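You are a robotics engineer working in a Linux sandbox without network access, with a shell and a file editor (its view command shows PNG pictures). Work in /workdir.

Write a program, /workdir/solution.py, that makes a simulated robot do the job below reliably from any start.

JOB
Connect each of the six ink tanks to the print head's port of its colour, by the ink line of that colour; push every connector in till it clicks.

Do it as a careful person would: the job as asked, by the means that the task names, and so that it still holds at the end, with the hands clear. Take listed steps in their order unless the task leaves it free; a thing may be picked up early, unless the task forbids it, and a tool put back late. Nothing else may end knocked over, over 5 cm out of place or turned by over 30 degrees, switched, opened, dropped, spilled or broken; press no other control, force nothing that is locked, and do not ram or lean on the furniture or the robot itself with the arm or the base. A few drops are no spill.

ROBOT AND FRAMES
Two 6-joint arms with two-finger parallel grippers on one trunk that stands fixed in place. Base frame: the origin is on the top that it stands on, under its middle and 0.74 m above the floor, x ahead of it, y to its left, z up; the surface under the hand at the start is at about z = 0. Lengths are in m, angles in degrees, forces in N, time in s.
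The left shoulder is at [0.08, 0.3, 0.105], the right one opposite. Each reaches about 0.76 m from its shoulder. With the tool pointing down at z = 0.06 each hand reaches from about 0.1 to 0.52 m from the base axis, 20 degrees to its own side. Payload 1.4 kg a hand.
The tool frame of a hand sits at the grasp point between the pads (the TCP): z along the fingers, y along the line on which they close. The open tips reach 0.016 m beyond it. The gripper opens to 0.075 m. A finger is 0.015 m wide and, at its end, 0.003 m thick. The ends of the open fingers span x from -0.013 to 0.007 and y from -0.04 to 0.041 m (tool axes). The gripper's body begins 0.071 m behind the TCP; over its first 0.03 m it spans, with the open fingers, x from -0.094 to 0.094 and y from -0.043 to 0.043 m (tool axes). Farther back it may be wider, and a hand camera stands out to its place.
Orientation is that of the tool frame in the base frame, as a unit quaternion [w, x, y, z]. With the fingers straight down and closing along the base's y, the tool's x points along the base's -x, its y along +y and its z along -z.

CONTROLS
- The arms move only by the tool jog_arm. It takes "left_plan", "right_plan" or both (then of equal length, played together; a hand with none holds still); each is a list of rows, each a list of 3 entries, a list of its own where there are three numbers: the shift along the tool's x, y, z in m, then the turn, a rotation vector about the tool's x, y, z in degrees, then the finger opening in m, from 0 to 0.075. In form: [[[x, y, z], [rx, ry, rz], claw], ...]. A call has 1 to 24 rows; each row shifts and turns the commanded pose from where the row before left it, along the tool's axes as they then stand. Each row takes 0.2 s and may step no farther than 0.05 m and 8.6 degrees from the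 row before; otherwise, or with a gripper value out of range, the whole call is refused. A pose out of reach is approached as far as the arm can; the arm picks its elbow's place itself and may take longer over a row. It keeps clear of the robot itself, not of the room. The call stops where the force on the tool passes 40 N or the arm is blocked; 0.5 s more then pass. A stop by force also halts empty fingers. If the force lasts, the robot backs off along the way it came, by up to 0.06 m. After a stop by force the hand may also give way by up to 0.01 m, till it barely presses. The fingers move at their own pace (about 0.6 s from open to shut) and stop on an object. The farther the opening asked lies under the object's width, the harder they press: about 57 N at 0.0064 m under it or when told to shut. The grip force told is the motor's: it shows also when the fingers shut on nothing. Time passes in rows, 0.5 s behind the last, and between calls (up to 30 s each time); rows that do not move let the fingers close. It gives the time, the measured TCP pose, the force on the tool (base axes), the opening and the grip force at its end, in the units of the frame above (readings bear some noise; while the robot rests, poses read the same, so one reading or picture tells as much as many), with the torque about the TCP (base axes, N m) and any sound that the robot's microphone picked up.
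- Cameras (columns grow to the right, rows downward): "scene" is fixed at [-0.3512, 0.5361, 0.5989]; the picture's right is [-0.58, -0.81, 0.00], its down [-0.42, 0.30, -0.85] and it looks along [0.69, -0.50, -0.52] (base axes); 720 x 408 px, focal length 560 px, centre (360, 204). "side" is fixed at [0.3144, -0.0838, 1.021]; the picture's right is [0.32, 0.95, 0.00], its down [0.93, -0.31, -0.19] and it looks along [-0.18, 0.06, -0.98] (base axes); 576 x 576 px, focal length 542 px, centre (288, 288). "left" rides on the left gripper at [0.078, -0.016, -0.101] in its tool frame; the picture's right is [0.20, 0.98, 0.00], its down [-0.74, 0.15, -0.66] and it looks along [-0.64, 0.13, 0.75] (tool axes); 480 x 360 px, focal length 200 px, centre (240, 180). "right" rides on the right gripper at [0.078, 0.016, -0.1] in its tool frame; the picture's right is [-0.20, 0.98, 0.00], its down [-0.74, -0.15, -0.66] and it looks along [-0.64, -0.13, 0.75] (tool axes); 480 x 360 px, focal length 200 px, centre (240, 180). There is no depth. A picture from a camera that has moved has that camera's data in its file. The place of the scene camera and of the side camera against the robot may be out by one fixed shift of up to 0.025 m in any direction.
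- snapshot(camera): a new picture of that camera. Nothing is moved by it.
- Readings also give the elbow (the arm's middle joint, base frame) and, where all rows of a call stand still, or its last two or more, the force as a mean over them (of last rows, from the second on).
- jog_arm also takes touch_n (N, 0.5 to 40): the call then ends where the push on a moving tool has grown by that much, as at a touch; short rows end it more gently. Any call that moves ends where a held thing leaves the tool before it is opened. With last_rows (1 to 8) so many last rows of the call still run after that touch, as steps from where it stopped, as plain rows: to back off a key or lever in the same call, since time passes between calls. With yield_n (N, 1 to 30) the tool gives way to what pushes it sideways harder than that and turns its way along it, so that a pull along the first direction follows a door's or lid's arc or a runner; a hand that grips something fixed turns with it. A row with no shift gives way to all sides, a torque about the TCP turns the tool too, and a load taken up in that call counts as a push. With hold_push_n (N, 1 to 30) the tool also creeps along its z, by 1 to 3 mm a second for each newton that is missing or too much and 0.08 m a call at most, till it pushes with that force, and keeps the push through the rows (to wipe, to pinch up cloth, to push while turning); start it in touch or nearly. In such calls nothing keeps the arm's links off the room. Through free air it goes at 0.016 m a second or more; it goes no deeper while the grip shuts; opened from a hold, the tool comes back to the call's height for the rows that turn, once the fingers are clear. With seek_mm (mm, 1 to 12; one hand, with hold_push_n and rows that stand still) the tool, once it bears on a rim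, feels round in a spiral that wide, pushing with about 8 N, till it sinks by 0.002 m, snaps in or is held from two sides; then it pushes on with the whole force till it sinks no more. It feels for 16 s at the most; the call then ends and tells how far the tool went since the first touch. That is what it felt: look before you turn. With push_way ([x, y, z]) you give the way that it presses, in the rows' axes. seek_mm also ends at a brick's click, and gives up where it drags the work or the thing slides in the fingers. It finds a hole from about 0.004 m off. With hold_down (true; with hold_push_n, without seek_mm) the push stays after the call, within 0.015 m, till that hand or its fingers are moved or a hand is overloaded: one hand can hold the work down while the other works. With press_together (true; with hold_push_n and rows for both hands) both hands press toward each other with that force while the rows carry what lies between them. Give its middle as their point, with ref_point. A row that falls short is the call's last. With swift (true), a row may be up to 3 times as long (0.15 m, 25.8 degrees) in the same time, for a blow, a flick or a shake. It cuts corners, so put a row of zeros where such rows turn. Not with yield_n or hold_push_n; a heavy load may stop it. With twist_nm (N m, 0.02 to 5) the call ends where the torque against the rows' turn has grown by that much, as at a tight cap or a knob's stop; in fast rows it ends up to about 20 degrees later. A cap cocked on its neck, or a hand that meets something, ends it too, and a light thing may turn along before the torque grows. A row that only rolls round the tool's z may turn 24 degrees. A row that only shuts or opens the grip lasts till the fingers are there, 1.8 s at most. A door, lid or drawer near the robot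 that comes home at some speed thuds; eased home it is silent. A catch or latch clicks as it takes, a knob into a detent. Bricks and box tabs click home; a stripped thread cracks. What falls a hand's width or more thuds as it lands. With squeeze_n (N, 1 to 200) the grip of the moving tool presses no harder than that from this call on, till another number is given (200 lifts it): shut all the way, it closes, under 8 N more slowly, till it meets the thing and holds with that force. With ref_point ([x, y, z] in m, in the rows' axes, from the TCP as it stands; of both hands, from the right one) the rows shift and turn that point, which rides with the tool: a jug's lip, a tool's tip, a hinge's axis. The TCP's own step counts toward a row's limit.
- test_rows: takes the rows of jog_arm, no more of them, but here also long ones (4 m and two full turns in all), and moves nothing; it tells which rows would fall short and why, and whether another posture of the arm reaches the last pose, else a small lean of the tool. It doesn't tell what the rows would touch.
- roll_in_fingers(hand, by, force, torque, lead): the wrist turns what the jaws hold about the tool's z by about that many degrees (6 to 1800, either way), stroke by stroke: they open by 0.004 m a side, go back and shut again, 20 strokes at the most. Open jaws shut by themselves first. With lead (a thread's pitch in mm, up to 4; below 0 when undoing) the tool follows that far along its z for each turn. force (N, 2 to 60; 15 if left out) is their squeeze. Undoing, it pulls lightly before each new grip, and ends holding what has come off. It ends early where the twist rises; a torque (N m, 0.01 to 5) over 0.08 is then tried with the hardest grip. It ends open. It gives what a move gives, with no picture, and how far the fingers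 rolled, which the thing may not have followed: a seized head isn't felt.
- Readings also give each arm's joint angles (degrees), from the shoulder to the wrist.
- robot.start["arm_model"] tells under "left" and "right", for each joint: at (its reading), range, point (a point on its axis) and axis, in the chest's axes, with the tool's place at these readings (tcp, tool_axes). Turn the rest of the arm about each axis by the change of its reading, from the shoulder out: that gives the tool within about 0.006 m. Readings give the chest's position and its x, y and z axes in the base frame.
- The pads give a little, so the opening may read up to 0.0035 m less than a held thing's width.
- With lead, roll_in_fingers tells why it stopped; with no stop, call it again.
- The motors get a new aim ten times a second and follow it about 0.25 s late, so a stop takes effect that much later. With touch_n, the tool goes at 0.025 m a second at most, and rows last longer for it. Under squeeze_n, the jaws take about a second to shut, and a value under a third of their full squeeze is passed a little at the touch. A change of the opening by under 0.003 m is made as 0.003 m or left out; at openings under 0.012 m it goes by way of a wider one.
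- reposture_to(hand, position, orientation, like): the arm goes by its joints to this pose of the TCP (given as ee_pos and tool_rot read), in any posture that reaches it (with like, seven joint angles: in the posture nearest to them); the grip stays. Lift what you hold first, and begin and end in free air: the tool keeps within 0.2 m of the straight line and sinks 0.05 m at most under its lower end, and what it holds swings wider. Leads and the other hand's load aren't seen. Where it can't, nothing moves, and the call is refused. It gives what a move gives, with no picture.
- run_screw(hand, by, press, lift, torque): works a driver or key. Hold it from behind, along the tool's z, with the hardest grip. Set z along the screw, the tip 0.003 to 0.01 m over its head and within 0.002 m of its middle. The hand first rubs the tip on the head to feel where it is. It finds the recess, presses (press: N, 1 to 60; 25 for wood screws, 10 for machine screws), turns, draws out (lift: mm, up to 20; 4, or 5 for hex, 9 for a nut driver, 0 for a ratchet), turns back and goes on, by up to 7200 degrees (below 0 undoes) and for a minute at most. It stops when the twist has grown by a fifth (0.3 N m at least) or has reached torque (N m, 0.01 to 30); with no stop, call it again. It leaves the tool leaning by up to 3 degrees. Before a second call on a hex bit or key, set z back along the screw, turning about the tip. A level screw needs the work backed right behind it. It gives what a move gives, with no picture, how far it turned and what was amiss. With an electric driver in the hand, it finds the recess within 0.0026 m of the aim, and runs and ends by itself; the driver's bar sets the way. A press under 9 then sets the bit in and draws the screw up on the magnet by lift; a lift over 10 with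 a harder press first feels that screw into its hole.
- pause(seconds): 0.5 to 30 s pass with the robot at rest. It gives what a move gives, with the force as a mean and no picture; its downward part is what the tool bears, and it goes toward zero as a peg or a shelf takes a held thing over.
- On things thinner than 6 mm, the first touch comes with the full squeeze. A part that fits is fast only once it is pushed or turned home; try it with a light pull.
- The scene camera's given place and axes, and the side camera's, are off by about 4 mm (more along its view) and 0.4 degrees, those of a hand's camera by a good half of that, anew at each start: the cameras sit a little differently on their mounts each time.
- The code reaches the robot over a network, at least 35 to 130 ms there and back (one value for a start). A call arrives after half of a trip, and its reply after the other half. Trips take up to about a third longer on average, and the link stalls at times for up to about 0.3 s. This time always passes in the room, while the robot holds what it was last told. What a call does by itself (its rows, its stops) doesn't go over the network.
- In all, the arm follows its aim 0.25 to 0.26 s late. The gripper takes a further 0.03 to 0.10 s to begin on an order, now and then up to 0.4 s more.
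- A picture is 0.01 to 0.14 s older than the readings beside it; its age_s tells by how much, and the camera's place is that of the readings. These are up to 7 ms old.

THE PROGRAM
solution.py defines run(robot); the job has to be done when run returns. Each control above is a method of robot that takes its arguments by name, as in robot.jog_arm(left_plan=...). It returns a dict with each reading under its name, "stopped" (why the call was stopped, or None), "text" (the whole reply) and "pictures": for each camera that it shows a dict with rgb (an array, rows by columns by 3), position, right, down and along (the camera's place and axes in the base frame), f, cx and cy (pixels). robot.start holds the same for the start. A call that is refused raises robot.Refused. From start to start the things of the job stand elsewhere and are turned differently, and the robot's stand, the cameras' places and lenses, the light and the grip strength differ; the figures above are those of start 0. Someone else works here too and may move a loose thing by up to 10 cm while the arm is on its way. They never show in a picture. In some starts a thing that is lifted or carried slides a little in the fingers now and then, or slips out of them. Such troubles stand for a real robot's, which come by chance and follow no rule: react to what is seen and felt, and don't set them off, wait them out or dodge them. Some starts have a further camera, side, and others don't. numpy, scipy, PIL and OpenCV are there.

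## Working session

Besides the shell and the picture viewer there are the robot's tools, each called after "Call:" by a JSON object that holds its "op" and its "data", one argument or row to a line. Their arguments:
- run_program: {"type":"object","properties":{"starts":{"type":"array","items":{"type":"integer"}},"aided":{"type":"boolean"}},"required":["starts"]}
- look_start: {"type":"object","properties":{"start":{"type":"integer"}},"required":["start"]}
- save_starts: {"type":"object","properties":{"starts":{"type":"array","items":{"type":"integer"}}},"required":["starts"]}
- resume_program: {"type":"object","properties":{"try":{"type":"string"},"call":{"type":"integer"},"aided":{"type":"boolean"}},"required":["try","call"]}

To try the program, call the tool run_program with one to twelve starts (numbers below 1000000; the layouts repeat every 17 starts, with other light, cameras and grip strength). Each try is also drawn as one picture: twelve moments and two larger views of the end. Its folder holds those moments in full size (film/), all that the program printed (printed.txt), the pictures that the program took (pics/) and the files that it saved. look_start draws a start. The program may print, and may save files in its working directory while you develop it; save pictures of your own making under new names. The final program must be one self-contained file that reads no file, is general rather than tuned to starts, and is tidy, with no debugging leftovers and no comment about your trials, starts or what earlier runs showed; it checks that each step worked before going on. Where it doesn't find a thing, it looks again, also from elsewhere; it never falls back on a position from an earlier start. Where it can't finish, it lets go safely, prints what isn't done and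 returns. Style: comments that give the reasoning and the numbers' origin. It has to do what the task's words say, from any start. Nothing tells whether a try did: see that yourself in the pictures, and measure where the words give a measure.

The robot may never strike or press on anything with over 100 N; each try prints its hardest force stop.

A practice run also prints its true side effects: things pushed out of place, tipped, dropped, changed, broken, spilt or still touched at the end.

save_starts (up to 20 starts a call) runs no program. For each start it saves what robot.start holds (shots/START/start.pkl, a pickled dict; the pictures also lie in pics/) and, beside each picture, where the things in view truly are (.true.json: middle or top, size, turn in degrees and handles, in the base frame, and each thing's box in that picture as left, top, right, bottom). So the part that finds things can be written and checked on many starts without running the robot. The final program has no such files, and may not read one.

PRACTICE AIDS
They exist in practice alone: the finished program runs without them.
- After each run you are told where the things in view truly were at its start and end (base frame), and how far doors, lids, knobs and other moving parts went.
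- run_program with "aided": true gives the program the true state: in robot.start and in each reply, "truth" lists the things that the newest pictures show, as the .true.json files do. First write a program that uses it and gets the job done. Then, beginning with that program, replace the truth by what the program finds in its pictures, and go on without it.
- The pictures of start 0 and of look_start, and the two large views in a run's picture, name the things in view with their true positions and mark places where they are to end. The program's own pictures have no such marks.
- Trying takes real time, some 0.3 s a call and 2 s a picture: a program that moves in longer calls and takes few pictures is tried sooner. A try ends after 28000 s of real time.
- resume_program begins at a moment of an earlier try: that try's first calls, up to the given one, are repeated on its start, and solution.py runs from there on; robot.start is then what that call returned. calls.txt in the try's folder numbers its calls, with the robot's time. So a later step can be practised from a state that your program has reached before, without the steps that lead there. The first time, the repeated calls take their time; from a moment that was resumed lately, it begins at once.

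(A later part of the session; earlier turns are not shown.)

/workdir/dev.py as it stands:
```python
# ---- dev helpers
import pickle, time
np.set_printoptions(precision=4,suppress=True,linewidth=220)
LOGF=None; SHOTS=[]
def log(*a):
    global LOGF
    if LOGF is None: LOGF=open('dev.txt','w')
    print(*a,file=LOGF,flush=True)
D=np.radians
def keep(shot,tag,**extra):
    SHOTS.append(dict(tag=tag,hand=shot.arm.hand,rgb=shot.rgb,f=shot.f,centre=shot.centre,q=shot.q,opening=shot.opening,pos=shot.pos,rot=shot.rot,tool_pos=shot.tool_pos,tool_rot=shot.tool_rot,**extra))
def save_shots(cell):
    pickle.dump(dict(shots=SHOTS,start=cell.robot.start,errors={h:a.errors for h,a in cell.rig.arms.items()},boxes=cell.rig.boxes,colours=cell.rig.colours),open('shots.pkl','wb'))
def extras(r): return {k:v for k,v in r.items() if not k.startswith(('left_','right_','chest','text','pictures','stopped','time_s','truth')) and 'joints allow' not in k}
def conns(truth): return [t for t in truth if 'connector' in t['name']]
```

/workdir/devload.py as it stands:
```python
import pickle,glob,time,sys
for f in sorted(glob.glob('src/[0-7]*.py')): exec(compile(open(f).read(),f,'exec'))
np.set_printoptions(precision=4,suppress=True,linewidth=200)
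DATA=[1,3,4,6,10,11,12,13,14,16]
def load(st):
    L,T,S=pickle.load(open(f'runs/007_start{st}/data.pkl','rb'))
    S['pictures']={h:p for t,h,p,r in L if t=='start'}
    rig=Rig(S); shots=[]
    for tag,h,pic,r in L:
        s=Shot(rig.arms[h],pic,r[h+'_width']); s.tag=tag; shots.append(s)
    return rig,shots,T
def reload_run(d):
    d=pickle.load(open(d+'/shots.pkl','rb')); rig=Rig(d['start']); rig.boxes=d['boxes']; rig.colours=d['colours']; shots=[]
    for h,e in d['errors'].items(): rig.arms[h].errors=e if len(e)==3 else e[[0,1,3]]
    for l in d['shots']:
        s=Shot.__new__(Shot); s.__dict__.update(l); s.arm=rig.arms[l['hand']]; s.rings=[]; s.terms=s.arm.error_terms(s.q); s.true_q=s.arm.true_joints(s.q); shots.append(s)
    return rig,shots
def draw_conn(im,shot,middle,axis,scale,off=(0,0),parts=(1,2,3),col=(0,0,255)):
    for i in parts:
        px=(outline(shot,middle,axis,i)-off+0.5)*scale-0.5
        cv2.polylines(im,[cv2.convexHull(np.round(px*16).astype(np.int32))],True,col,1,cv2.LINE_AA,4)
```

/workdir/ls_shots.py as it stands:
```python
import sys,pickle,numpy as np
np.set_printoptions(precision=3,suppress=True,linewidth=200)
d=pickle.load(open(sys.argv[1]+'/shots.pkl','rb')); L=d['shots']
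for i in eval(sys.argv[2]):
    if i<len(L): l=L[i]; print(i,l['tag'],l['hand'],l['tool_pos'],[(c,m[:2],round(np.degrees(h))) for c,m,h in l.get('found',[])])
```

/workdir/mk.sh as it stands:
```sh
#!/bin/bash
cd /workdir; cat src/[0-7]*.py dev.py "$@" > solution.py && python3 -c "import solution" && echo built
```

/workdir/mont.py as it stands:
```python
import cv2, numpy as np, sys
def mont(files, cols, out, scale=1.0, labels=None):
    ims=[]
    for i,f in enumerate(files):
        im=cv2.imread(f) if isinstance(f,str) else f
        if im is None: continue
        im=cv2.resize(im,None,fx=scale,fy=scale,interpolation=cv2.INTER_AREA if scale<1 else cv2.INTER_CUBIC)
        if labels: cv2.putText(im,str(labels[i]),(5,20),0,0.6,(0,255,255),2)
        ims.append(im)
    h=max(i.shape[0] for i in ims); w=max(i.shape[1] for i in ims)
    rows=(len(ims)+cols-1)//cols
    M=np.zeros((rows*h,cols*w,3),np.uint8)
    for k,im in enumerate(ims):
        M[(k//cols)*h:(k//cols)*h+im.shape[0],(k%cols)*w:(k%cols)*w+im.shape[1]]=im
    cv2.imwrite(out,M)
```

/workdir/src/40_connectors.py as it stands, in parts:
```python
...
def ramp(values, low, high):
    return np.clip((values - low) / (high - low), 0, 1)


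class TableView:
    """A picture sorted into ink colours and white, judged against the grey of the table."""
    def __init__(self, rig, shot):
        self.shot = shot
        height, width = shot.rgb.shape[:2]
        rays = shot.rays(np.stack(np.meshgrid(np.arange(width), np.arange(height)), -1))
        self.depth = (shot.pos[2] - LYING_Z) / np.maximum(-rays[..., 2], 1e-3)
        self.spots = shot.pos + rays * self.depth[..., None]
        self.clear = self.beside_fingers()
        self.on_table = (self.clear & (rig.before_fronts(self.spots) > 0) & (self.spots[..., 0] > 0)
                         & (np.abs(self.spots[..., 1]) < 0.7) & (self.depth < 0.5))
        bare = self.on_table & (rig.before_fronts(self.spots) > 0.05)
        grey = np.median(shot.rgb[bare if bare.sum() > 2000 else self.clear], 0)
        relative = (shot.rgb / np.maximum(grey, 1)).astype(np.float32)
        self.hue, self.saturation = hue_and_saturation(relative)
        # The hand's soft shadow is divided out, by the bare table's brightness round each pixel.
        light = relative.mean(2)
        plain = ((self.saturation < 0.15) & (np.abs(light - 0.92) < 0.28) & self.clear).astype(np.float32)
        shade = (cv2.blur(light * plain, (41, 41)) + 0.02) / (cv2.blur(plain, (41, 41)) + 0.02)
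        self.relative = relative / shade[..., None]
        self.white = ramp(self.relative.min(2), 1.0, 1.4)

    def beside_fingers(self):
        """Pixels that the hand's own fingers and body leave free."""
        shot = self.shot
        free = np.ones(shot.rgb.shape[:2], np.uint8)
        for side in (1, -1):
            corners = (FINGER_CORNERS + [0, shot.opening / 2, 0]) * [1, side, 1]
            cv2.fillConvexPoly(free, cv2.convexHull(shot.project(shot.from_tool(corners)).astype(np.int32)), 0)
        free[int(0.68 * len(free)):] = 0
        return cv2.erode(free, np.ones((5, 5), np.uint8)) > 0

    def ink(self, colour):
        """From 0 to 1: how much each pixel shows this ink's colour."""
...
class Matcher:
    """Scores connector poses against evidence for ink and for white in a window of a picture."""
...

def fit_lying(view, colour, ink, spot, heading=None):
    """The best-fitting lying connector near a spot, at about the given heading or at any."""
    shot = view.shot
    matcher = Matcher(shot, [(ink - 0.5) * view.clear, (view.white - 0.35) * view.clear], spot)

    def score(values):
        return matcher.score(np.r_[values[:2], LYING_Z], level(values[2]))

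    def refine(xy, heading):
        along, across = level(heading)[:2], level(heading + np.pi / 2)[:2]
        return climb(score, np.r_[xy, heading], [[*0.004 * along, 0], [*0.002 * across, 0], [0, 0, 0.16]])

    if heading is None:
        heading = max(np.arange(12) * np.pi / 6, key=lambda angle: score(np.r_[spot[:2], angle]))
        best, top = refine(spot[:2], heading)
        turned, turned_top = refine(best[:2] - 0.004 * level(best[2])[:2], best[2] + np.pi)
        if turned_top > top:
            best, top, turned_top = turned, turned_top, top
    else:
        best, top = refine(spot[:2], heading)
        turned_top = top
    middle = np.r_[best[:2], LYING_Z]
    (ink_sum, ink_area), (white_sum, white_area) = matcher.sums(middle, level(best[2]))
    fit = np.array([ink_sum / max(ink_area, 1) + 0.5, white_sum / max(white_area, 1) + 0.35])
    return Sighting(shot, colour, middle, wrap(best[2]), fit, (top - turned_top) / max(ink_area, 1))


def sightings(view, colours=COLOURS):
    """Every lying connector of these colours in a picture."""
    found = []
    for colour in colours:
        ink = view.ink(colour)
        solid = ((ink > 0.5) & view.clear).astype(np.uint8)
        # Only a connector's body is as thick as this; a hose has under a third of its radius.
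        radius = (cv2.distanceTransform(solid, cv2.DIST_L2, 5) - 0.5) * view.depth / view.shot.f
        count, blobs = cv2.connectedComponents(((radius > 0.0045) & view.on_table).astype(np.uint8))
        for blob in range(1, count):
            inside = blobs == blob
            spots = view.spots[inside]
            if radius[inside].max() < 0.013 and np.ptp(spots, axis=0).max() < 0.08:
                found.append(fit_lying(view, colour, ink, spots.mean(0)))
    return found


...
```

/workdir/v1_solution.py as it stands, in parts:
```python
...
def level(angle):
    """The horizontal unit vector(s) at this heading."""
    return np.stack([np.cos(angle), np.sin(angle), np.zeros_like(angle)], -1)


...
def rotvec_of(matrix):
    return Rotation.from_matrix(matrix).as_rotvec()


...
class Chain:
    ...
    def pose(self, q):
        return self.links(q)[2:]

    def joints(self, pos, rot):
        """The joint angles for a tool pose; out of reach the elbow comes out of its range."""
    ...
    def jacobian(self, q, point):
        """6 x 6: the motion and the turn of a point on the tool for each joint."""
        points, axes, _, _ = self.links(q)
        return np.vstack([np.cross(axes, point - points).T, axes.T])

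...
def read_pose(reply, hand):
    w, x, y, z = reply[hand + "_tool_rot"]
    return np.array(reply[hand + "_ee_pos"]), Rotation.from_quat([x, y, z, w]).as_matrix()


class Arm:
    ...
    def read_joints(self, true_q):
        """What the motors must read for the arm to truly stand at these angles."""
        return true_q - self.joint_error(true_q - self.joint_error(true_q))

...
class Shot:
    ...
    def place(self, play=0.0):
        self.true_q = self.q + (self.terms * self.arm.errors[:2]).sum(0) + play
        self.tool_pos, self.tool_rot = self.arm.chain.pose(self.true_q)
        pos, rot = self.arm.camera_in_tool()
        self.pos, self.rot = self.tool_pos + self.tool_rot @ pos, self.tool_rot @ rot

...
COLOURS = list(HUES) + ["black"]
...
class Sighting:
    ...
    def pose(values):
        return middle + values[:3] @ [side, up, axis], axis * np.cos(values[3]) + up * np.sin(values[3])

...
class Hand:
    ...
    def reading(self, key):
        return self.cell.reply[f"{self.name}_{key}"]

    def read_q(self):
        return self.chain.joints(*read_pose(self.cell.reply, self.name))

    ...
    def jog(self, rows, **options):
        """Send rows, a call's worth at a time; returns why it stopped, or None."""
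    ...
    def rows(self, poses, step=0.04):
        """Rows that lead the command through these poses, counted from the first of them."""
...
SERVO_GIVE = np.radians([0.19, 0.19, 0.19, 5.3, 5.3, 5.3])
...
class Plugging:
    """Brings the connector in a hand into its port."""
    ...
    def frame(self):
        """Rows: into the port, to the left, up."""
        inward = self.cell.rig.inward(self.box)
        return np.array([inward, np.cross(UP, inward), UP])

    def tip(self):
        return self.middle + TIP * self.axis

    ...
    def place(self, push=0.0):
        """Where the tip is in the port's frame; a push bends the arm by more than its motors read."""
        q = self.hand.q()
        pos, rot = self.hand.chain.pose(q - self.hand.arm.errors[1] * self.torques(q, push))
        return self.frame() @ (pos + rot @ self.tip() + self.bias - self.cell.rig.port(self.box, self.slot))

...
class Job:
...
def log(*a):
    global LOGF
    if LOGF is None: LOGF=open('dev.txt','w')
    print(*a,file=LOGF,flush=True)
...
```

```bash
cd /workdir && cat > sh.py <<'E'
# usage: sh.py scale crop(0/1) run:idx,idx run:idx ...
import sys,pickle,cv2
from mont import *
sc=float(sys.argv[1]); crop=int(sys.argv[2]); ims=[];labs=[]
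for a in sys.argv[3:]:
    r,idx=a.split(':'); L=pickle.load(open('runs/'+r+'/shots.pkl','rb'))['shots']
    for i in eval('['+idx+']'):
        if i<len(L): ims.append((L[i]['rgb'][70:220,150:350] if crop else L[i]['rgb'][:270])[...,::-1].copy()); labs.append(f"{r[-3:]} {i} {L[i]['tag']}")
mont(ims,int(1700//(ims[0].shape[1]*sc)),'viz/a.png',sc,labs)
E
python3 sh.py 1.15 0 009_start1:33,34 009_start12:37,38 009_start0:23,24,27,29,30
```

```text
(no output)
```

View /workdir/viz/a.png

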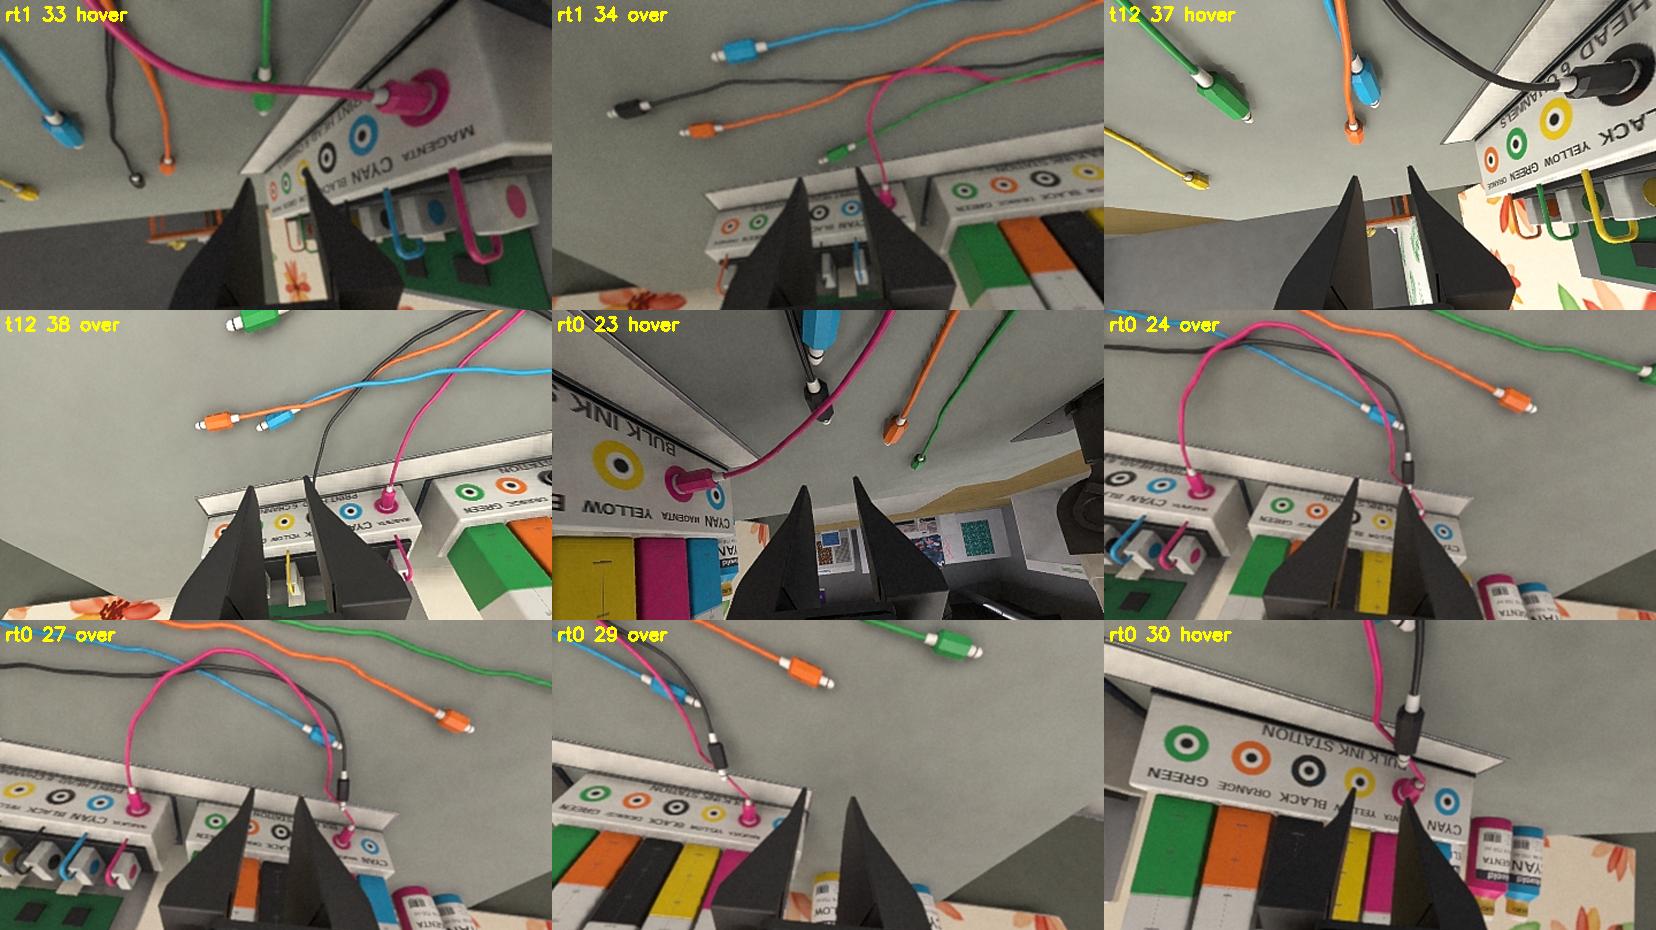

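```bash
cd /workdir && cat > e7.py <<'E'
_ph=Plugging.push_home
class Done(Exception): pass
def cmd_for(s,place,push,cap=99):
    hand=s.hand; q=hand.chain.joints(*s.pose(place)); pos,rot=hand.chain.pose(q)
    J=hand.chain.jacobian(q,pos+rot@s.tip())[:3].T; fr=s.frame()
    tx,tz=J@fr[0],J@fr[2]
    fz=-(max(push-cap,0))*tx[3]/tz[3]
    return hand.chain.pose(hand.arm.read_joints(q)+(SERVO_GIVE+hand.arm.errors[1])*(tx*push+tz*fz)),fz
def go(s,place,push,cap=99,step=0.012,**o):
    hand=s.hand; c,fz=cmd_for(s,place,push,cap)
    st=hand.jog(hand.rows([s.command,c],step),**o)
    p,R=read_pose(s.cell.reply,hand.name)
    log('  x',push,cap,'fz %.1f'%fz,'perr %.1f'%(np.linalg.norm(p-c[0])*1e3),'aerr %.1f'%np.degrees(np.linalg.norm(rotvec_of(R.T@c[1]))),'jerr',np.degrees(hand.chain.joints(*c)-hand.read_q()).round(1),'pl',(s.place(push)*1e3).round(1),'F',hand.reading('ft_force'),(st or '')[:60],s.cell.reply.get('heard',''))
    s.command=(p,R) if st else c
    return st
def ph(s):
    ok=_ph(s)
    if not ok: return ok
    pl=s.place(); hand=s.hand
    log('E1'); go(s,pl,8); go(s,pl,16)
    for p in np.arange(17,25,0.5):
        if go(s,pl,p): break
    go(s,pl,0)
    log('E4'); go(s,pl,8); go(s,pl,16)
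    for p in (20,24,28,32):
        if go(s,pl,p,16): break
    go(s,pl,0)
    log('E2'); go(s,pl,8); go(s,pl,15)
    way=(hand.pose()[1].T@s.frame()[0]).tolist()
    for n in (20,25):
        hand.jog([[[0,0,0],[0,0,0],0.0]]*8,hold_push_n=n,push_way=way); log('  hp',n,(s.place(n)*1e3).round(1),hand.reading('ft_force'),s.cell.reply['stopped'],s.cell.reply['text'][:300])
    hand.jog([[[0,0,0],[0,0,0],0.0]]*3); log('  after',hand.reading('ft_force'),(s.place(0)*1e3).round(1))
    raise Done()
Plugging.push_home=ph
def run(robot):
    job=Job(robot)
    try: job.run()
    except Done: pass
    except Exception:
        import traceback; log(traceback.format_exc()); print(traceback.format_exc()[-600:])
E
./mk.sh e7.py; ls -ld --time-style=full-iso runs/009_start*/* | awk '{print $7,$9}' | head -8
```

```text
built
00:00:00.000000000 runs/009_start0/calls.txt
18:55:41.193483519 runs/009_start0/dev.txt
18:55:58.477484248 runs/009_start0/film
00:00:00.000000000 runs/009_start0/film.png
18:55:25.654713588 runs/009_start0/pics
18:55:45.281483691 runs/009_start0/printed.txt
18:55:45.301483692 runs/009_start0/shots.pkl
18:38:07.666079091 runs/009_start0/solution.py
```

Call:
{"op": "run_program", "data": {
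  "starts": [0,12]
}}

```text
start 0: the program ran to its end; ended at 134 s after 86 calls; force stops 0; side effects: wk ink magenta tank end is still touched; picture: runs/010_start0/film.png
truly, at the start (base frame, m): yellow ink line middle [0.166, -0.05, 0.003]; yellow connector middle [0.118, 0.198, 0.008], turned 11.0 degrees; yellow connector middle [0.215, -0.299, 0.008], turned 11.0 degrees; green ink line middle [0.22, 0.143, 0.003]; green connector middle [0.213, 0.395, 0.008], turned 2.0 degrees; green connector middle [0.227, -0.11, 0.008], turned 2.0 degrees; cyan ink line middle [0.28, -0.091, 0.003]; cyan connector middle [0.308, 0.157, 0.008], turned -17.0 degrees; cyan connector middle [0.29, -0.344, 0.008], turned 4.0 degrees; orange ink line middle [0.253, 0.029, 0.003]; orange connector middle [0.261, 0.282, 0.008], turned -1.0 degrees; orange connector middle [0.245, -0.223, 0.008], turned -2.0 degrees; black ink line middle [0.325, -0.034, 0.003]; black connector middle [0.319, 0.219, 0.008], turned 2.0 degrees; black connector middle [0.332, -0.287, 0.008], turned 1.0 degrees; magenta ink line middle [0.346, 0.053, 0.003]
truly, at the end (base frame, m): yellow ink line middle [0.166, -0.05, 0.003]; yellow connector middle [0.118, 0.198, 0.008], turned 11.0 degrees; yellow connector middle [0.215, -0.299, 0.008], turned 11.0 degrees; green ink line middle [0.22, 0.143, 0.003]; green connector middle [0.213, 0.395, 0.008], turned 2.0 degrees; green connector middle [0.227, -0.11, 0.008], turned 2.0 degrees; cyan ink line middle [0.28, -0.091, 0.003]; cyan connector middle [0.309, 0.157, 0.008], turned -16.0 degrees; cyan connector middle [0.29, -0.344, 0.008], turned 4.0 degrees; orange ink line middle [0.253, 0.029, 0.003]; orange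 connector middle [0.261, 0.282, 0.008], turned -1.0 degrees; orange connector middle [0.245, -0.223, 0.008], turned -2.0 degrees; black ink line middle [0.325, -0.034, 0.003]; black connector middle [0.319, 0.219, 0.008], turned 2.0 degrees; black connector middle [0.332, -0.287, 0.008], turned 1.0 degrees; magenta ink line middle [0.326, 0.058, 0.014]

start 12: the program ran to its end; ended at 135 s after 95 calls; force stops 1, the hardest at 41 N; side effects: wk ink magenta tank end is still touched; picture: runs/010_start12/film.png
truly, at the start (base frame, m): yellow ink line middle [0.151, -0.253, 0.003]; yellow connector middle [0.199, -0.004, 0.008], turned -11.0 degrees; yellow connector middle [0.102, -0.501, 0.008], turned -11.0 degrees; green ink line middle [0.214, -0.112, 0.003]; green connector middle [0.207, 0.141, 0.008], turned 2.0 degrees; green connector middle [0.222, -0.365, 0.008], turned 2.0 degrees; cyan ink line middle [0.297, -0.296, 0.003]; cyan connector middle [0.261, -0.046, 0.008], turned 4.0 degrees; cyan connector middle [0.333, -0.546, 0.008], turned 8.0 degrees; orange ink line middle [0.277, -0.19, 0.004]; orange connector middle [0.271, 0.062, 0.008], turned 5.0 degrees; orange connector middle [0.295, -0.438, 0.008], turned 20.0 degrees; black ink line middle [0.315, -0.279, 0.004]; black connector middle [0.339, -0.028, 0.008], turned -1.0 degrees; black connector middle [0.278, -0.527, 0.008], turned -1.0 degrees; magenta ink line middle [0.356, -0.189, 0.003]
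truly, at the end (base frame, m): yellow ink line middle [0.151, -0.253, 0.003]; yellow connector middle [0.199, -0.004, 0.008], turned -11.0 degrees; yellow connector middle [0.102, -0.501, 0.008], turned -11.0 degrees; green ink line middle [0.214, -0.112, 0.003]; green connector middle [0.207, 0.141, 0.008], turned 2.0 degrees; cyan ink line middle [0.297, -0.296, 0.003]; cyan connector middle [0.261, -0.046, 0.008], turned 4.0 degrees; cyan connector middle [0.333, -0.546, 0.008], turned 8.0 degrees; orange ink line middle [0.277, -0.19, 0.004]; orange connector middle [0.271, 0.062, 0.008], turned 5.0 degrees; orange connector middle [0.295, -0.438, 0.008], turned 20.0 degrees; black ink line middle [0.314, -0.279, 0.004]; black connector middle [0.34, -0.028, 0.008], turned 0.0 degrees; black connector middle [0.278, -0.528, 0.008], turned -2.0 degrees; magenta ink line middle [0.336, -0.156, 0.011]; magenta connector middle [0.428, 0.034, 0.04], turned -89.0 degrees
```

```bash
cd /workdir; for s in 0 12; do sed -n '/^E1/,$p' runs/010_start$s/dev.txt | cut -c1-260; done
```

```text
E1
  x 8 99 fz 0.0 perr 40.3 aerr 9.5 jerr [ 0.1 -0.3 -0.1 -9.  -1.  -0. ] pl [16.  1.  1.] F [-12.9, 2.1, -4.4]  
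  x 16 99 fz 0.0 perr 80.7 aerr 19.0 jerr [ -0.   -0.6  -0.3 -17.9  -2.2  -0.1] pl [16.8  2.3  1.1] F [-23.5, 1.4, -9.2]  
  x 17.0 99 fz 0.0 perr 85.9 aerr 20.0 jerr [  0.   -0.5  -0.5 -18.9  -2.3  -0. ] pl [16.7  2.4  1.2] F [-16.1, -1.7, -2.4]  
  x 17.5 99 fz 0.0 perr 88.4 aerr 20.5 jerr [ -0.   -0.5  -0.6 -19.3  -2.4  -0.1] pl [16.8  2.6  1.3] F [-18.7, -1.7, -3.9]  
  x 18.0 99 fz 0.0 perr 90.9 aerr 21.1 jerr [ -0.   -0.5  -0.6 -19.9  -2.4  -0.1] pl [16.8  2.6  1.3] F [-21.5, -1.0, -4.3]  
  x 18.5 99 fz 0.0 perr 93.5 aerr 21.7 jerr [ -0.   -0.5  -0.7 -20.3  -2.5  -0.1] pl [16.9  2.6  1.2] F [-17.6, -0.5, -4.7]  
  x 19.0 99 fz 0.0 perr 95.7 aerr 22.3 jerr [ -0.1  -0.5  -0.6 -21.   -2.8  -0.2] pl [17.   2.3  1.5] F [-18.5, -0.4, -7.4]  
  x 19.5 99 fz 0.0 perr 98.4 aerr 23.0 jerr [  0.   -0.6  -0.6 -21.6  -2.7  -0.2] pl [16.9  2.2  1.3] F [-16.1, -0.6, -6.2]  
   STOP stopped in row 1 (left hand): the arm was blocked; the commanded pose is now the measured one {'stops so far': 1}
  x 20.0 99 fz 0.0 perr 107.6 aerr 25.2 jerr [  0.2  -0.7  -0.5 -23.8  -3.3   0.3] pl [10.8  0.7 -3.9] F [2.2, -2.2, 0.5] stopped in row 1 (left hand): the arm was blocked; the comma 
  x 0 99 fz 0.0 perr 0.3 aerr 0.2 jerr [-0.2 -0.   0.1 -0.2 -0.3  0. ] pl [15.   0.9  0.4] F [-0.4, -0.8, -0.1]  
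E4
  x 8 99 fz 0.0 perr 40.6 aerr 9.0 jerr [-0.1  0.2 -0.8 -8.3 -1.3 -0.2] pl [15.6  1.6  1.5] F [-6.2, -0.5, -7.6]  
  x 16 99 fz 0.0 perr 80.9 aerr 18.0 jerr [ -0.   -0.1  -1.4 -16.4  -2.3  -0.2] pl [16.8  2.1  1.6] F [-19.2, 2.7, -11.1]  
  x 20 16 fz -4.8 perr 78.4 aerr 17.5 jerr [  0.1   0.3  -1.4 -16.3  -2.2  -0.2] pl [15.7  2.1  0.1] F [-13.6, -1.2, 1.6]  
  x 24 16 fz -9.6 perr 75.9 aerr 17.1 jerr [ -0.    0.6  -1.2 -16.3  -2.4  -0.4] pl [14.8  2.5 -1.6] F [-26.5, -1.3, 7.2]  
  x 28 16 fz -14.4 perr 73.5 aerr 16.7 jerr [  0.3   0.9  -1.1 -16.3  -1.9  -0.1] pl [13.6  2.3 -3.3] F [-27.5, 0.9, 12.1]  
  x 32 16 fz -19.1 perr 71.0 aerr 16.2 jerr [  0.4   1.1  -1.1 -16.   -2.   -0.3] pl [13.   2.  -5.2] F [-33.2, 1.4, 17.3]  
  x 0 99 fz 0.0 perr 1.1 aerr 0.4 jerr [ 0.  -0.1 -0.1  0.3 -0.3 -0.2] pl [15.5 -0.6  0.3] F [3.4, -0.8, -5.5]  
E2
  x 8 99 fz 0.0 perr 40.6 aerr 8.8 jerr [ 0.1  0.  -1.  -7.7 -1.  -0.2] pl [16.1  0.8  1. ] F [-9.4, 1.9, -10.0]  
  x 15 99 fz 0.0 perr 76.0 aerr 17.2 jerr [  0.5  -0.5  -0.9 -15.7  -1.2  -0.3] pl [17.   1.5  0.9] F [-20.7, 2.7, -5.7]  
  hp 20 [16.5  2.6 -1.1] [-29.9, 1.3, 1.5] None time_s: 130.9
left_ee_pos: [0.4219, 0.2338, 0.0628]
left_tool_rot: [0.405, 0.009, 0.914, 0.018]
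left_ft_force: [-29.9, 1.3, 1.5]
left_mean force: [-28.47, 1.04, -0.44]
left_wrist_torque: [-0.02, 0.07, 0.08]
left_width: 0.0138
left_finger_force: 56.6
left_joint angles: [15.0, -5.0, 0.0, 134.6, 3.9, 1
  hp 25 [15.7  2.5 -2.9] [-33.9, 1.4, 5.4] None time_s: 133.0
left_ee_pos: [0.4224, 0.2338, 0.0625]
left_tool_rot: [0.397, 0.01, 0.918, 0.018]
left_ft_force: [-33.9, 1.4, 5.4]
left_mean force: [-32.91, 1.37, 2.78]
left_wrist_torque: [0.01, 0.15, 0.11]
left_width: 0.0138
left_finger_force: 57.6
left_joint angles: [14.8, -4.4, 0.0, 133.5, 5.3, 102.
  after [-32.8, 0.1, 4.4] [20.5  2.5  2.3]
E1
  x 8 99 fz 0.0 perr 29.7 aerr 8.0 jerr [-0.4 -0.2 -0.1 -6.2  4.3  0.3] pl [14.5 -0.9 -0.2] F [-10.7, -2.1, 0.0]  
  x 16 99 fz 0.0 perr 59.6 aerr 15.8 jerr [ -1.   -0.1  -0.7 -11.9   8.6   0.1] pl [14.3 -1.3 -0.5] F [-16.3, 3.5, 3.4]  
  x 17.0 99 fz 0.0 perr 63.2 aerr 16.8 jerr [ -1.   -0.3  -0.5 -12.8   9.1  -0. ] pl [14.5 -1.5 -0.7] F [-23.9, -5.7, -0.6]  
  x 17.5 99 fz 0.0 perr 65.0 aerr 17.3 jerr [ -1.   -0.1  -1.  -12.7   9.4   0.3] pl [14.4 -1.5 -0.5] F [-20.5, 1.6, 0.7]  
  x 18.0 99 fz 0.0 perr 66.5 aerr 18.0 jerr [ -1.1  -0.4  -0.3 -13.9   9.7   0.1] pl [14.5 -1.4 -0.5] F [-19.2, 2.0, 2.4]  
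  x 18.5 99 fz 0.0 perr 68.3 aerr 18.4 jerr [ -1.1  -0.4  -0.3 -14.2   9.9   0.1] pl [14.5 -1.4 -0.3] F [-19.4, 0.6, 0.0]  
  x 19.0 99 fz 0.0 perr 70.2 aerr 18.9 jerr [ -1.1  -0.4  -0.4 -14.5  10.2   0.2] pl [14.6 -1.4 -0.6] F [-25.3, -4.8, 0.6]  
  x 19.5 99 fz 0.0 perr 71.8 aerr 19.4 jerr [ -1.2  -0.4  -0.3 -15.   10.5   0. ] pl [14.7 -1.4 -0.4] F [-27.2, -6.7, -2.9]  
  x 20.0 99 fz 0.0 perr 73.5 aerr 20.1 jerr [ -1.2  -0.5  -0.1 -15.7  10.8   0.1] pl [14.7 -1.5 -0.4] F [-26.9, -9.0, -1.9]  
  x 20.5 99 fz 0.0 perr 75.4 aerr 20.6 jerr [ -1.2  -0.6  -0.  -16.2  11.    0.1] pl [14.6 -1.7 -0.5] F [-22.2, 1.0, 3.5]  
  x 21.0 99 fz 0.0 perr 76.8 aerr 21.0 jerr [ -1.2  -0.4  -0.3 -16.2  11.3   0.3] pl [15.  -1.9 -0.3] F [-25.4, 0.3, 0.4]  
  x 21.5 99 fz 0.0 perr 78.7 aerr 21.5 jerr [ -1.3  -0.5  -0.3 -16.7  11.6   0.2] pl [14.8 -1.5 -0.3] F [-26.3, -5.5, -1.2]  
  x 22.0 99 fz 0.0 perr 80.6 aerr 21.9 jerr [ -1.3  -0.5  -0.3 -17.1  11.7   0.1] pl [14.8 -1.8 -0.3] F [-22.8, 4.6, 3.3]  
  x 22.5 99 fz 0.0 perr 82.2 aerr 22.3 jerr [ -1.3  -0.4  -0.4 -17.4  12.1   0.1] pl [14.8 -1.9 -0.2] F [-22.9, 4.7, 1.3]  
  x 23.0 99 fz 0.0 perr 84.1 aerr 22.8 jerr [ -1.4  -0.4  -0.5 -17.6  12.3   0.1] pl [14.8 -1.8 -0.3] F [-26.4, -1.7, -0.2]  
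  x 23.5 99 fz 0.0 perr 85.9 aerr 23.2 jerr [ -1.4  -0.3  -0.9 -17.5  12.6   0.3] pl [14.8 -1.8 -0.3] F [-25.6, 1.4, 2.4]  
  x 24.0 99 fz 0.0 perr 87.7 aerr 23.8 jerr [ -1.4  -0.3  -0.9 -17.9  12.9   0.3] pl [14.8 -1.7 -0.3] F [-29.4, -4.2, 0.5]  
  x 24.5 99 fz 0.0 perr 88.9 aerr 24.1 jerr [ -1.5  -0.2  -0.8 -18.3  13.1   0.3] pl [15.  -1.8  0.4] F [-26.3, 2.8, -0.2]  
  x 0 99 fz 0.0 perr 0.8 aerr 0.3 jerr [ 0.1  0.1  0.1 -0.   0.2 -0.1] pl [13.9  0.6  0.5] F [-3.1, -4.1, -0.5]  
E4
  x 8 99 fz 0.0 perr 29.3 aerr 7.8 jerr [-0.4 -0.1 -0.3 -5.9  4.3  0.1] pl [14.6 -0.7  0.3] F [-14.2, -5.5, -0.9]  
  x 16 99 fz 0.0 perr 58.8 aerr 15.7 jerr [ -0.9  -0.2  -0.4 -12.1   8.6  -0. ] pl [14.8 -1.1  0.1] F [-19.7, -2.6, -0.1]  
  x 20 16 fz -4.9 perr 56.6 aerr 15.4 jerr [ -1.2   0.1  -0.2 -12.    8.7   0. ] pl [14.  -1.4 -2.2] F [-22.7, -0.9, 10.1]  
  x 24 16 fz -9.8 perr 54.6 aerr 15.2 jerr [ -1.5   0.3   0.3 -12.3   8.6   0.1] pl [13.5 -2.1 -4.5] F [-29.8, -5.5, 10.7]  
  x 28 16 fz -14.6 perr 52.7 aerr 14.8 jerr [ -1.7   0.6   0.4 -12.    8.7   0.1] pl [13.5 -2.4 -7.1] F [-32.3, -6.1, 15.9]  
   STOP stopped in row 1 (right hand): the force on the tool passed its limit at 41 N (the readings are from after the stop); th {'stops so far': '1, the hardest at 41 N'}
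  x 32 16 fz -19.5 perr 55.0 aerr 15.7 jerr [ -2.1   1.3   0.7 -12.2  10.3   0.4] pl [ 8.9  1.5 -9.1] F [-3.0, 0.9, 4.2] stopped in row 1 (right hand): the force on the tool passed  
  x 0 99 fz 0.0 perr 4.0 aerr 0.5 jerr [ 0.3 -0.2 -0.5  1.3 -0.1  0.4] pl [16.8 -0.2 -2.3] F [3.5, 5.0, 1.9]  
E2
  x 8 99 fz 0.0 perr 29.8 aerr 7.0 jerr [-0.3 -0.1 -1.2 -4.2  4.   0. ] pl [16.8 -1.2 -2.3] F [-9.6, -3.6, -2.3]  
  x 15 99 fz 0.0 perr 55.3 aerr 13.9 jerr [-0.7 -0.2 -1.4 -9.6  7.9 -0. ] pl [17.2 -1.8 -2.3] F [-16.0, -1.4, -3.6]  
  hp 20 [17.1 -2.  -3.5] [-26.0, -4.6, -2.1] None time_s: 131.2
left_ee_pos: [0.2019, 0.5011, 0.182]
left_tool_rot: [0.087, -0.378, 0.921, 0.034]
left_ft_force: [-0.5, -0.9, -0.8]
left_mean force: [-0.26, -0.1, -0.34]
left_wrist_torque: [0.0, -0.05, 0.0]
left_width: 0.0
left_finger_force: 40.1
left_joint angles: [-54.4, -4.5, 0.0, 94.9, 79.0, 88.0,
  hp 25 [16.3 -2.3 -5. ] [-29.8, -4.0, 1.3] None time_s: 133.4
left_ee_pos: [0.2019, 0.5011, 0.182]
left_tool_rot: [0.087, -0.378, 0.921, 0.034]
left_ft_force: [-0.5, 0.3, -0.6]
left_mean force: [-0.28, -0.19, -0.18]
left_wrist_torque: [0.01, -0.02, -0.03]
left_width: 0.0
left_finger_force: 40.0
left_joint angles: [-54.4, -4.5, 0.0, 94.9, 79.0, 88
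  after [-29.7, -3.1, 1.2] [23.1 -4.5 -0.6]
```

```bash
cd /workdir
python3 ls_shots.py runs/009_start4 "range(60,260)" | grep -n "cyan\|held" | cut -c1-170 | sed -n 1,400p | awk -F: '{print $2 $3}' | tail -42 | head -24
```

```text
75 over right [ 0.293 -0.5    0.162] [('cyan', array([ 0.275, -0.36 ]), -91), ('black', array([ 0.46 , -0.167]), -174)]
77 held left [0.38  0.092 0.083] []
78 held left [0.398 0.088 0.053] []
79 over right [ 0.304 -0.167  0.161] [('cyan', array([ 0.275, -0.359]), -91), ('orange', array([ 0.316, -0.243]), -82), ('green', array([ 0.234, -0.274]), -84)]
80 over right [ 0.29  -0.098  0.161] [('cyan', array([ 0.276, -0.359]), -90), ('orange', array([ 0.316, -0.243]), -82), ('green', array([ 0.235, -0.273]), -84)]
81 over right [ 0.288 -0.302  0.161] [('cyan', array([ 0.275, -0.359]), -90), ('orange', array([ 0.315, -0.243]), -82)]
82 over right [ 0.171 -0.1    0.161] [('cyan', array([0.286, 0.145]), 81), ('cyan', array([ 0.276, -0.358]), -90), ('yellow', array([0.189, 0.085]), 90), ('yellow', ar
83 over left [0.29  0.099 0.16 ] [('cyan', array([0.285, 0.142]), 81), ('orange', array([0.267, 0.257]), 95)]
84 over right [ 0.29  -0.501  0.162] [('cyan', array([ 0.275, -0.36 ]), -90)]
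86 over right [ 0.17  -0.499  0.16 ] [('cyan', array([ 0.275, -0.361]), -90), ('yellow', array([ 0.196, -0.42 ]), -89), ('orange', array([ 0.315, -0.246]), -81), ('gre
87 over left [0.29  0.299 0.162] [('cyan', array([0.285, 0.141]), 81), ('orange', array([0.267, 0.257]), 96)]
90 over right [ 0.303 -0.169  0.161] [('cyan', array([ 0.276, -0.359]), -91), ('orange', array([ 0.316, -0.243]), -82), ('green', array([ 0.235, -0.274]), -84)]
91 over right [ 0.293 -0.098  0.16 ] [('cyan', array([ 0.276, -0.359]), -90), ('orange', array([ 0.316, -0.243]), -82), ('green', array([ 0.235, -0.274]), -84)]
92 over right [ 0.289 -0.302  0.16 ] [('cyan', array([ 0.275, -0.359]), -91), ('orange', array([ 0.315, -0.243]), -82)]
93 over right [ 0.169 -0.098  0.161] [('cyan', array([0.287, 0.144]), 81), ('cyan', array([ 0.276, -0.358]), -90), ('yellow', array([0.189, 0.085]), 91), ('yellow', ar
94 over left [0.291 0.101 0.16 ] [('cyan', array([0.285, 0.142]), 81), ('orange', array([0.267, 0.257]), 95)]
95 over right [ 0.29  -0.498  0.16 ] [('cyan', array([ 0.275, -0.36 ]), -91)]
97 over right [ 0.169 -0.5    0.161] [('cyan', array([ 0.274, -0.361]), -90), ('yellow', array([ 0.195, -0.42 ]), -89), ('orange', array([ 0.314, -0.247]), -81), ('gre
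98 over left [0.288 0.3   0.161] [('cyan', array([0.285, 0.141]), 81), ('orange', array([0.267, 0.256]), 96)]
101 over right [ 0.305 -0.168  0.159] [('cyan', array([ 0.276, -0.359]), -91), ('orange', array([ 0.316, -0.243]), -82), ('green', array([ 0.235, -0.274]), -84)]
102 over right [ 0.29  -0.1    0.161] [('cyan', array([ 0.276, -0.359]), -90), ('orange', array([ 0.316, -0.243]), -81), ('green', array([ 0.235, -0.274]), -84)]
103 over right [ 0.29  -0.301  0.162] [('cyan', array([ 0.275, -0.359]), -91), ('orange', array([ 0.315, -0.243]), -82)]
104 over right [ 0.168 -0.099  0.16 ] [('cyan', array([0.286, 0.144]), 81), ('cyan', array([ 0.275, -0.358]), -90), ('yellow', array([0.189, 0.085]), 91), ('yellow', a
105 over left [0.291 0.1   0.159] [('cyan', array([0.285, 0.143]), 81), ('orange', array([0.267, 0.257]), 96)]
```

```bash
cd /workdir && python3 - <<'E'
import pickle
L=pickle.load(open('runs/009_start4/shots.pkl','rb'))['shots']
print([(i,l['tag'][:2]+l['hand'][0]) for i,l in enumerate(L) if i>105 and l['tag']!='over'][:22])
E
python3 ls_shots.py runs/009_start4 "range(108,124)" | cut -c1-150
```

```text
[(109, 'hor'), (110, 'her'), (111, 'her'), (113, 'hor'), (114, 'her'), (115, 'her'), (116, 'hor'), (117, 'her'), (118, 'her'), (207, 'hor'), (208, 'her'), (209, 'her'), (211, 'hor'), (212, 'her'), (213, 'her'), (214, 'hor'), (215, 'her'), (216, 'her'), (218, 'hor'), (219, 'her'), (220, 'her')]
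108 over right [ 0.17  -0.501  0.162] [('cyan', array([ 0.275, -0.361]), -90), ('yellow', array([ 0.195, -0.42 ]), -89), ('orange', array([ 0.315, -0.
109 hover right [ 0.311 -0.233  0.079] [('orange', array([ 0.316, -0.244]), -82)]
110 held right [ 0.379 -0.331  0.081] []
111 held right [ 0.398 -0.334  0.054] []
112 over left [0.24  0.256 0.16 ] [('cyan', array([0.285, 0.14 ]), 81), ('orange', array([0.265, 0.092]), 89), ('black', array([0.458, 0.077]), -170)]
113 hover right [0.264 0.081 0.08 ] [('orange', array([0.263, 0.095]), 90)]
114 held right [0.378 0.046 0.082] []
115 held right [0.398 0.043 0.051] []
116 hover right [ 0.272 -0.349  0.081] [('cyan', array([ 0.284, -0.36 ]), -95)]
117 held right [ 0.382 -0.15   0.082] []
118 held right [ 0.4   -0.147  0.052] []
119 over left [0.25  0.144 0.161] [('green', array([0.184, 0.227]), 96)]
120 over left [0.291 0.101 0.159] []
121 over left [0.172 0.098 0.159] [('yellow', array([0.19 , 0.084]), 90), ('green', array([0.186, 0.226]), 95)]
122 over left [0.29 0.3  0.16] []
123 over right [ 0.288 -0.099  0.161] [('green', array([ 0.234, -0.274]), -84)]
```

```bash
cd /workdir && python3 sh.py 1.15 0 009_start4:112,116,117,120,121,123
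```

```text
(no output)
```

View /workdir/viz/a.png

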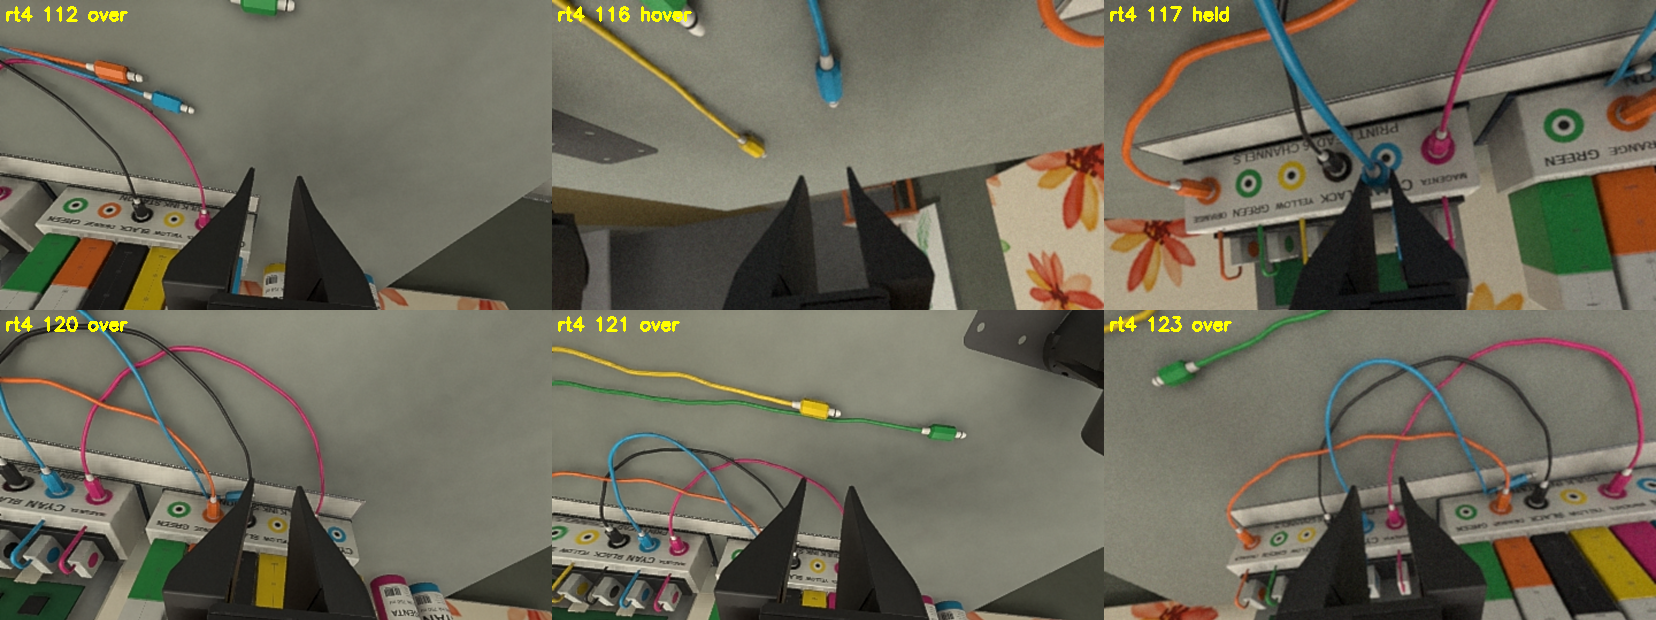

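```bash
cd /workdir && python3 - <<'E'
import re
p='src/40_connectors.py'; s=open(p).read()
s=s.replace('''        self.white = ramp(self.relative.min(2), 1.0, 1.4)
''','''        self.white = ramp(self.relative.min(2), 1.0, 1.4)
        self.inks = {colour: self.ink(colour) for colour in COLOURS}

    def other_ink(self, colour):
        return np.max([ink for other, ink in self.inks.items() if other != colour], 0)

    def evidence(self, colour):
        """For and against this ink and white, by pixel; another line's hose may hide either."""
        unhidden = 1 - 0.8 * self.other_ink(colour) * (1 - self.inks[colour])
        return [(self.inks[colour] - 0.5 * unhidden) * self.clear, (self.white - 0.35 * unhidden) * self.clear]
''')
s=s.replace('''def fit_lying(view, colour, ink, spot, heading=None):
    """The best-fitting lying connector near a spot, at about the given heading or at any."""
    shot = view.shot
    matcher = Matcher(shot, [(ink - 0.5) * view.clear, (view.white - 0.35) * view.clear], spot)
''','''def fit_lying(view, colour, spot, heading=None):
    """The best-fitting lying connector near a spot, at about the given heading or at any."""
    shot = view.shot
    matcher = Matcher(shot, view.evidence(colour), spot)
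''')
s=s.replace('''        ink = view.ink(colour)
        solid = ((ink > 0.5) & view.clear).astype(np.uint8)
''','''        solid = ((view.inks[colour] > 0.5) & view.clear).astype(np.uint8)
        bridged = cv2.morphologyEx(solid, cv2.MORPH_CLOSE, cv2.getStructuringElement(cv2.MORPH_ELLIPSE, (13, 13)))
        solid |= bridged & cv2.dilate((view.other_ink(colour) > 0.5).astype(np.uint8), np.ones((3, 3), np.uint8))
''')
s=s.replace("found.append(fit_lying(view, colour, ink, spots.mean(0)))","found.append(fit_lying(view, colour, spots.mean(0)))")
open(p,'w').write(s)
E
cat > t14.py <<'E'
exec(open('devload.py').read())
from mont import *
ims=[];labs=[]
for a in sys.argv[1:]:
    r,idx=a.split(':'); rig,shots=reload_run('runs/'+r)
    for i in eval('['+idx+']'):
        s=shots[i]; t=time.time(); v=TableView(rig,s); F=sightings(v); 
        print(r,i,'%.1fs'%(time.time()-t),[(f.colour[:3],f.middle[:2].round(3).tolist(),round(np.degrees(f.heading)),f.fit.round(2).tolist(),round(f.lead,3)) for f in F])
        im=cv2.resize(s.rgb[:250,:,::-1],None,fx=1.15,fy=1.15); 
        for f in F: draw_conn(im,s,f.middle,level(f.heading),1.15)
        k=np.zeros(s.rgb.shape,np.float32)
        for c,col in dict(cyan=(255,200,0),magenta=(255,0,255),yellow=(0,255,255),orange=(0,128,255),green=(0,200,0),black=(255,255,255)).items(): k+=(v.inks[c]*v.on_table)[...,None]*col
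        ims+=[im,cv2.resize(k[:250].clip(0,255).astype(np.uint8),None,fx=1.15,fy=1.15)][:int(1+('K' in os.environ))] if (os:=__import__('os')) else 0; labs+=[f'{r[-3:]} {i}']*(len(ims)-len(labs))
mont(ims,3,'viz/a.png',1.0,labs)
E
K=1 python3 t14.py 009_start1:33 009_start12:37,38 009_start0:24 009_start4:123,112
```

```text
009_start1 33 0.4s [('cya', [0.24, -0.168], -92, [0.86, 0.56], np.float64(0.095)), ('yel', [0.137, -0.356], -115, [0.82, 0.0], np.float64(0.057)), ('ora', [0.304, -0.249], -95, [0.81, 0.53], np.float64(0.075)), ('gre', [0.37, -0.1], 109, [0.58, 0.45], np.float64(0.15))]
009_start12 37 0.3s [('cya', [0.307, -0.363], -75, [0.79, 0.56], np.float64(0.016)), ('yel', [0.094, -0.522], -121, [0.82, 0.01], np.float64(0.025)), ('ora', [0.296, -0.434], -89, [0.83, 0.43], np.float64(0.098)), ('gre', [0.221, -0.362], -88, [0.89, 0.45], np.float64(0.102))]
009_start12 38 0.2s [('cya', [0.31, -0.36], -77, [0.77, 0.63], np.float64(0.039)), ('ora', [0.299, -0.424], -90, [0.9, 0.72], np.float64(0.076))]
009_start0 24 0.3s [('cya', [0.294, 0.151], 74, [0.65, 0.78], np.float64(0.072)), ('ora', [0.25, 0.278], 80, [0.91, 0.8], np.float64(0.098)), ('gre', [0.204, 0.395], 90, [0.6, 0.59], np.float64(0.048)), ('bla', [0.356, 0.2], -165, [0.86, 0.59], np.float64(0.002))]
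009_start4 123 0.4s [('cya', [0.438, 0.077], -152, [0.64, 0.56], np.float64(0.085)), ('cya', [0.449, 0.035], -129, [0.5, 0.24], np.float64(0.06)), ('yel', [0.186, -0.249], -90, [0.51, 0.34], np.float64(0.0)), ('gre', [0.234, -0.274], -84, [0.88, 0.73], np.float64(0.088)), ('bla', [0.467, 0.049], 55, [0.48, 0.2], np.float64(0.003)), ('bla', [0.456, -0.132], 90, [0.69, 0.36], np.float64(0.046))]
009_start4 112 0.4s [('cya', [0.285, 0.14], 81, [0.92, 0.72], np.float64(0.097)), ('ora', [0.265, 0.092], 89, [0.92, 0.71], np.float64(0.104)), ('gre', [0.184, 0.226], 95, [0.72, 0.64], np.float64(0.059)), ('bla', [0.456, 0.065], -150, [0.69, 0.54], np.float64(0.11)), ('bla', [0.458, 0.077], -170, [0.75, 0.41], np.float64(0.06)), ('bla', [0.459, 0.089], -76, [0.85, 0.27], np.float64(0.081)), ('bla', [0.46, 0.088], -75, [0.85, 0.29], np.float64(0.161)), ('bla', [0.451, 0.124], 121, [0.62, 0.45], np.float64(0.082))]
```

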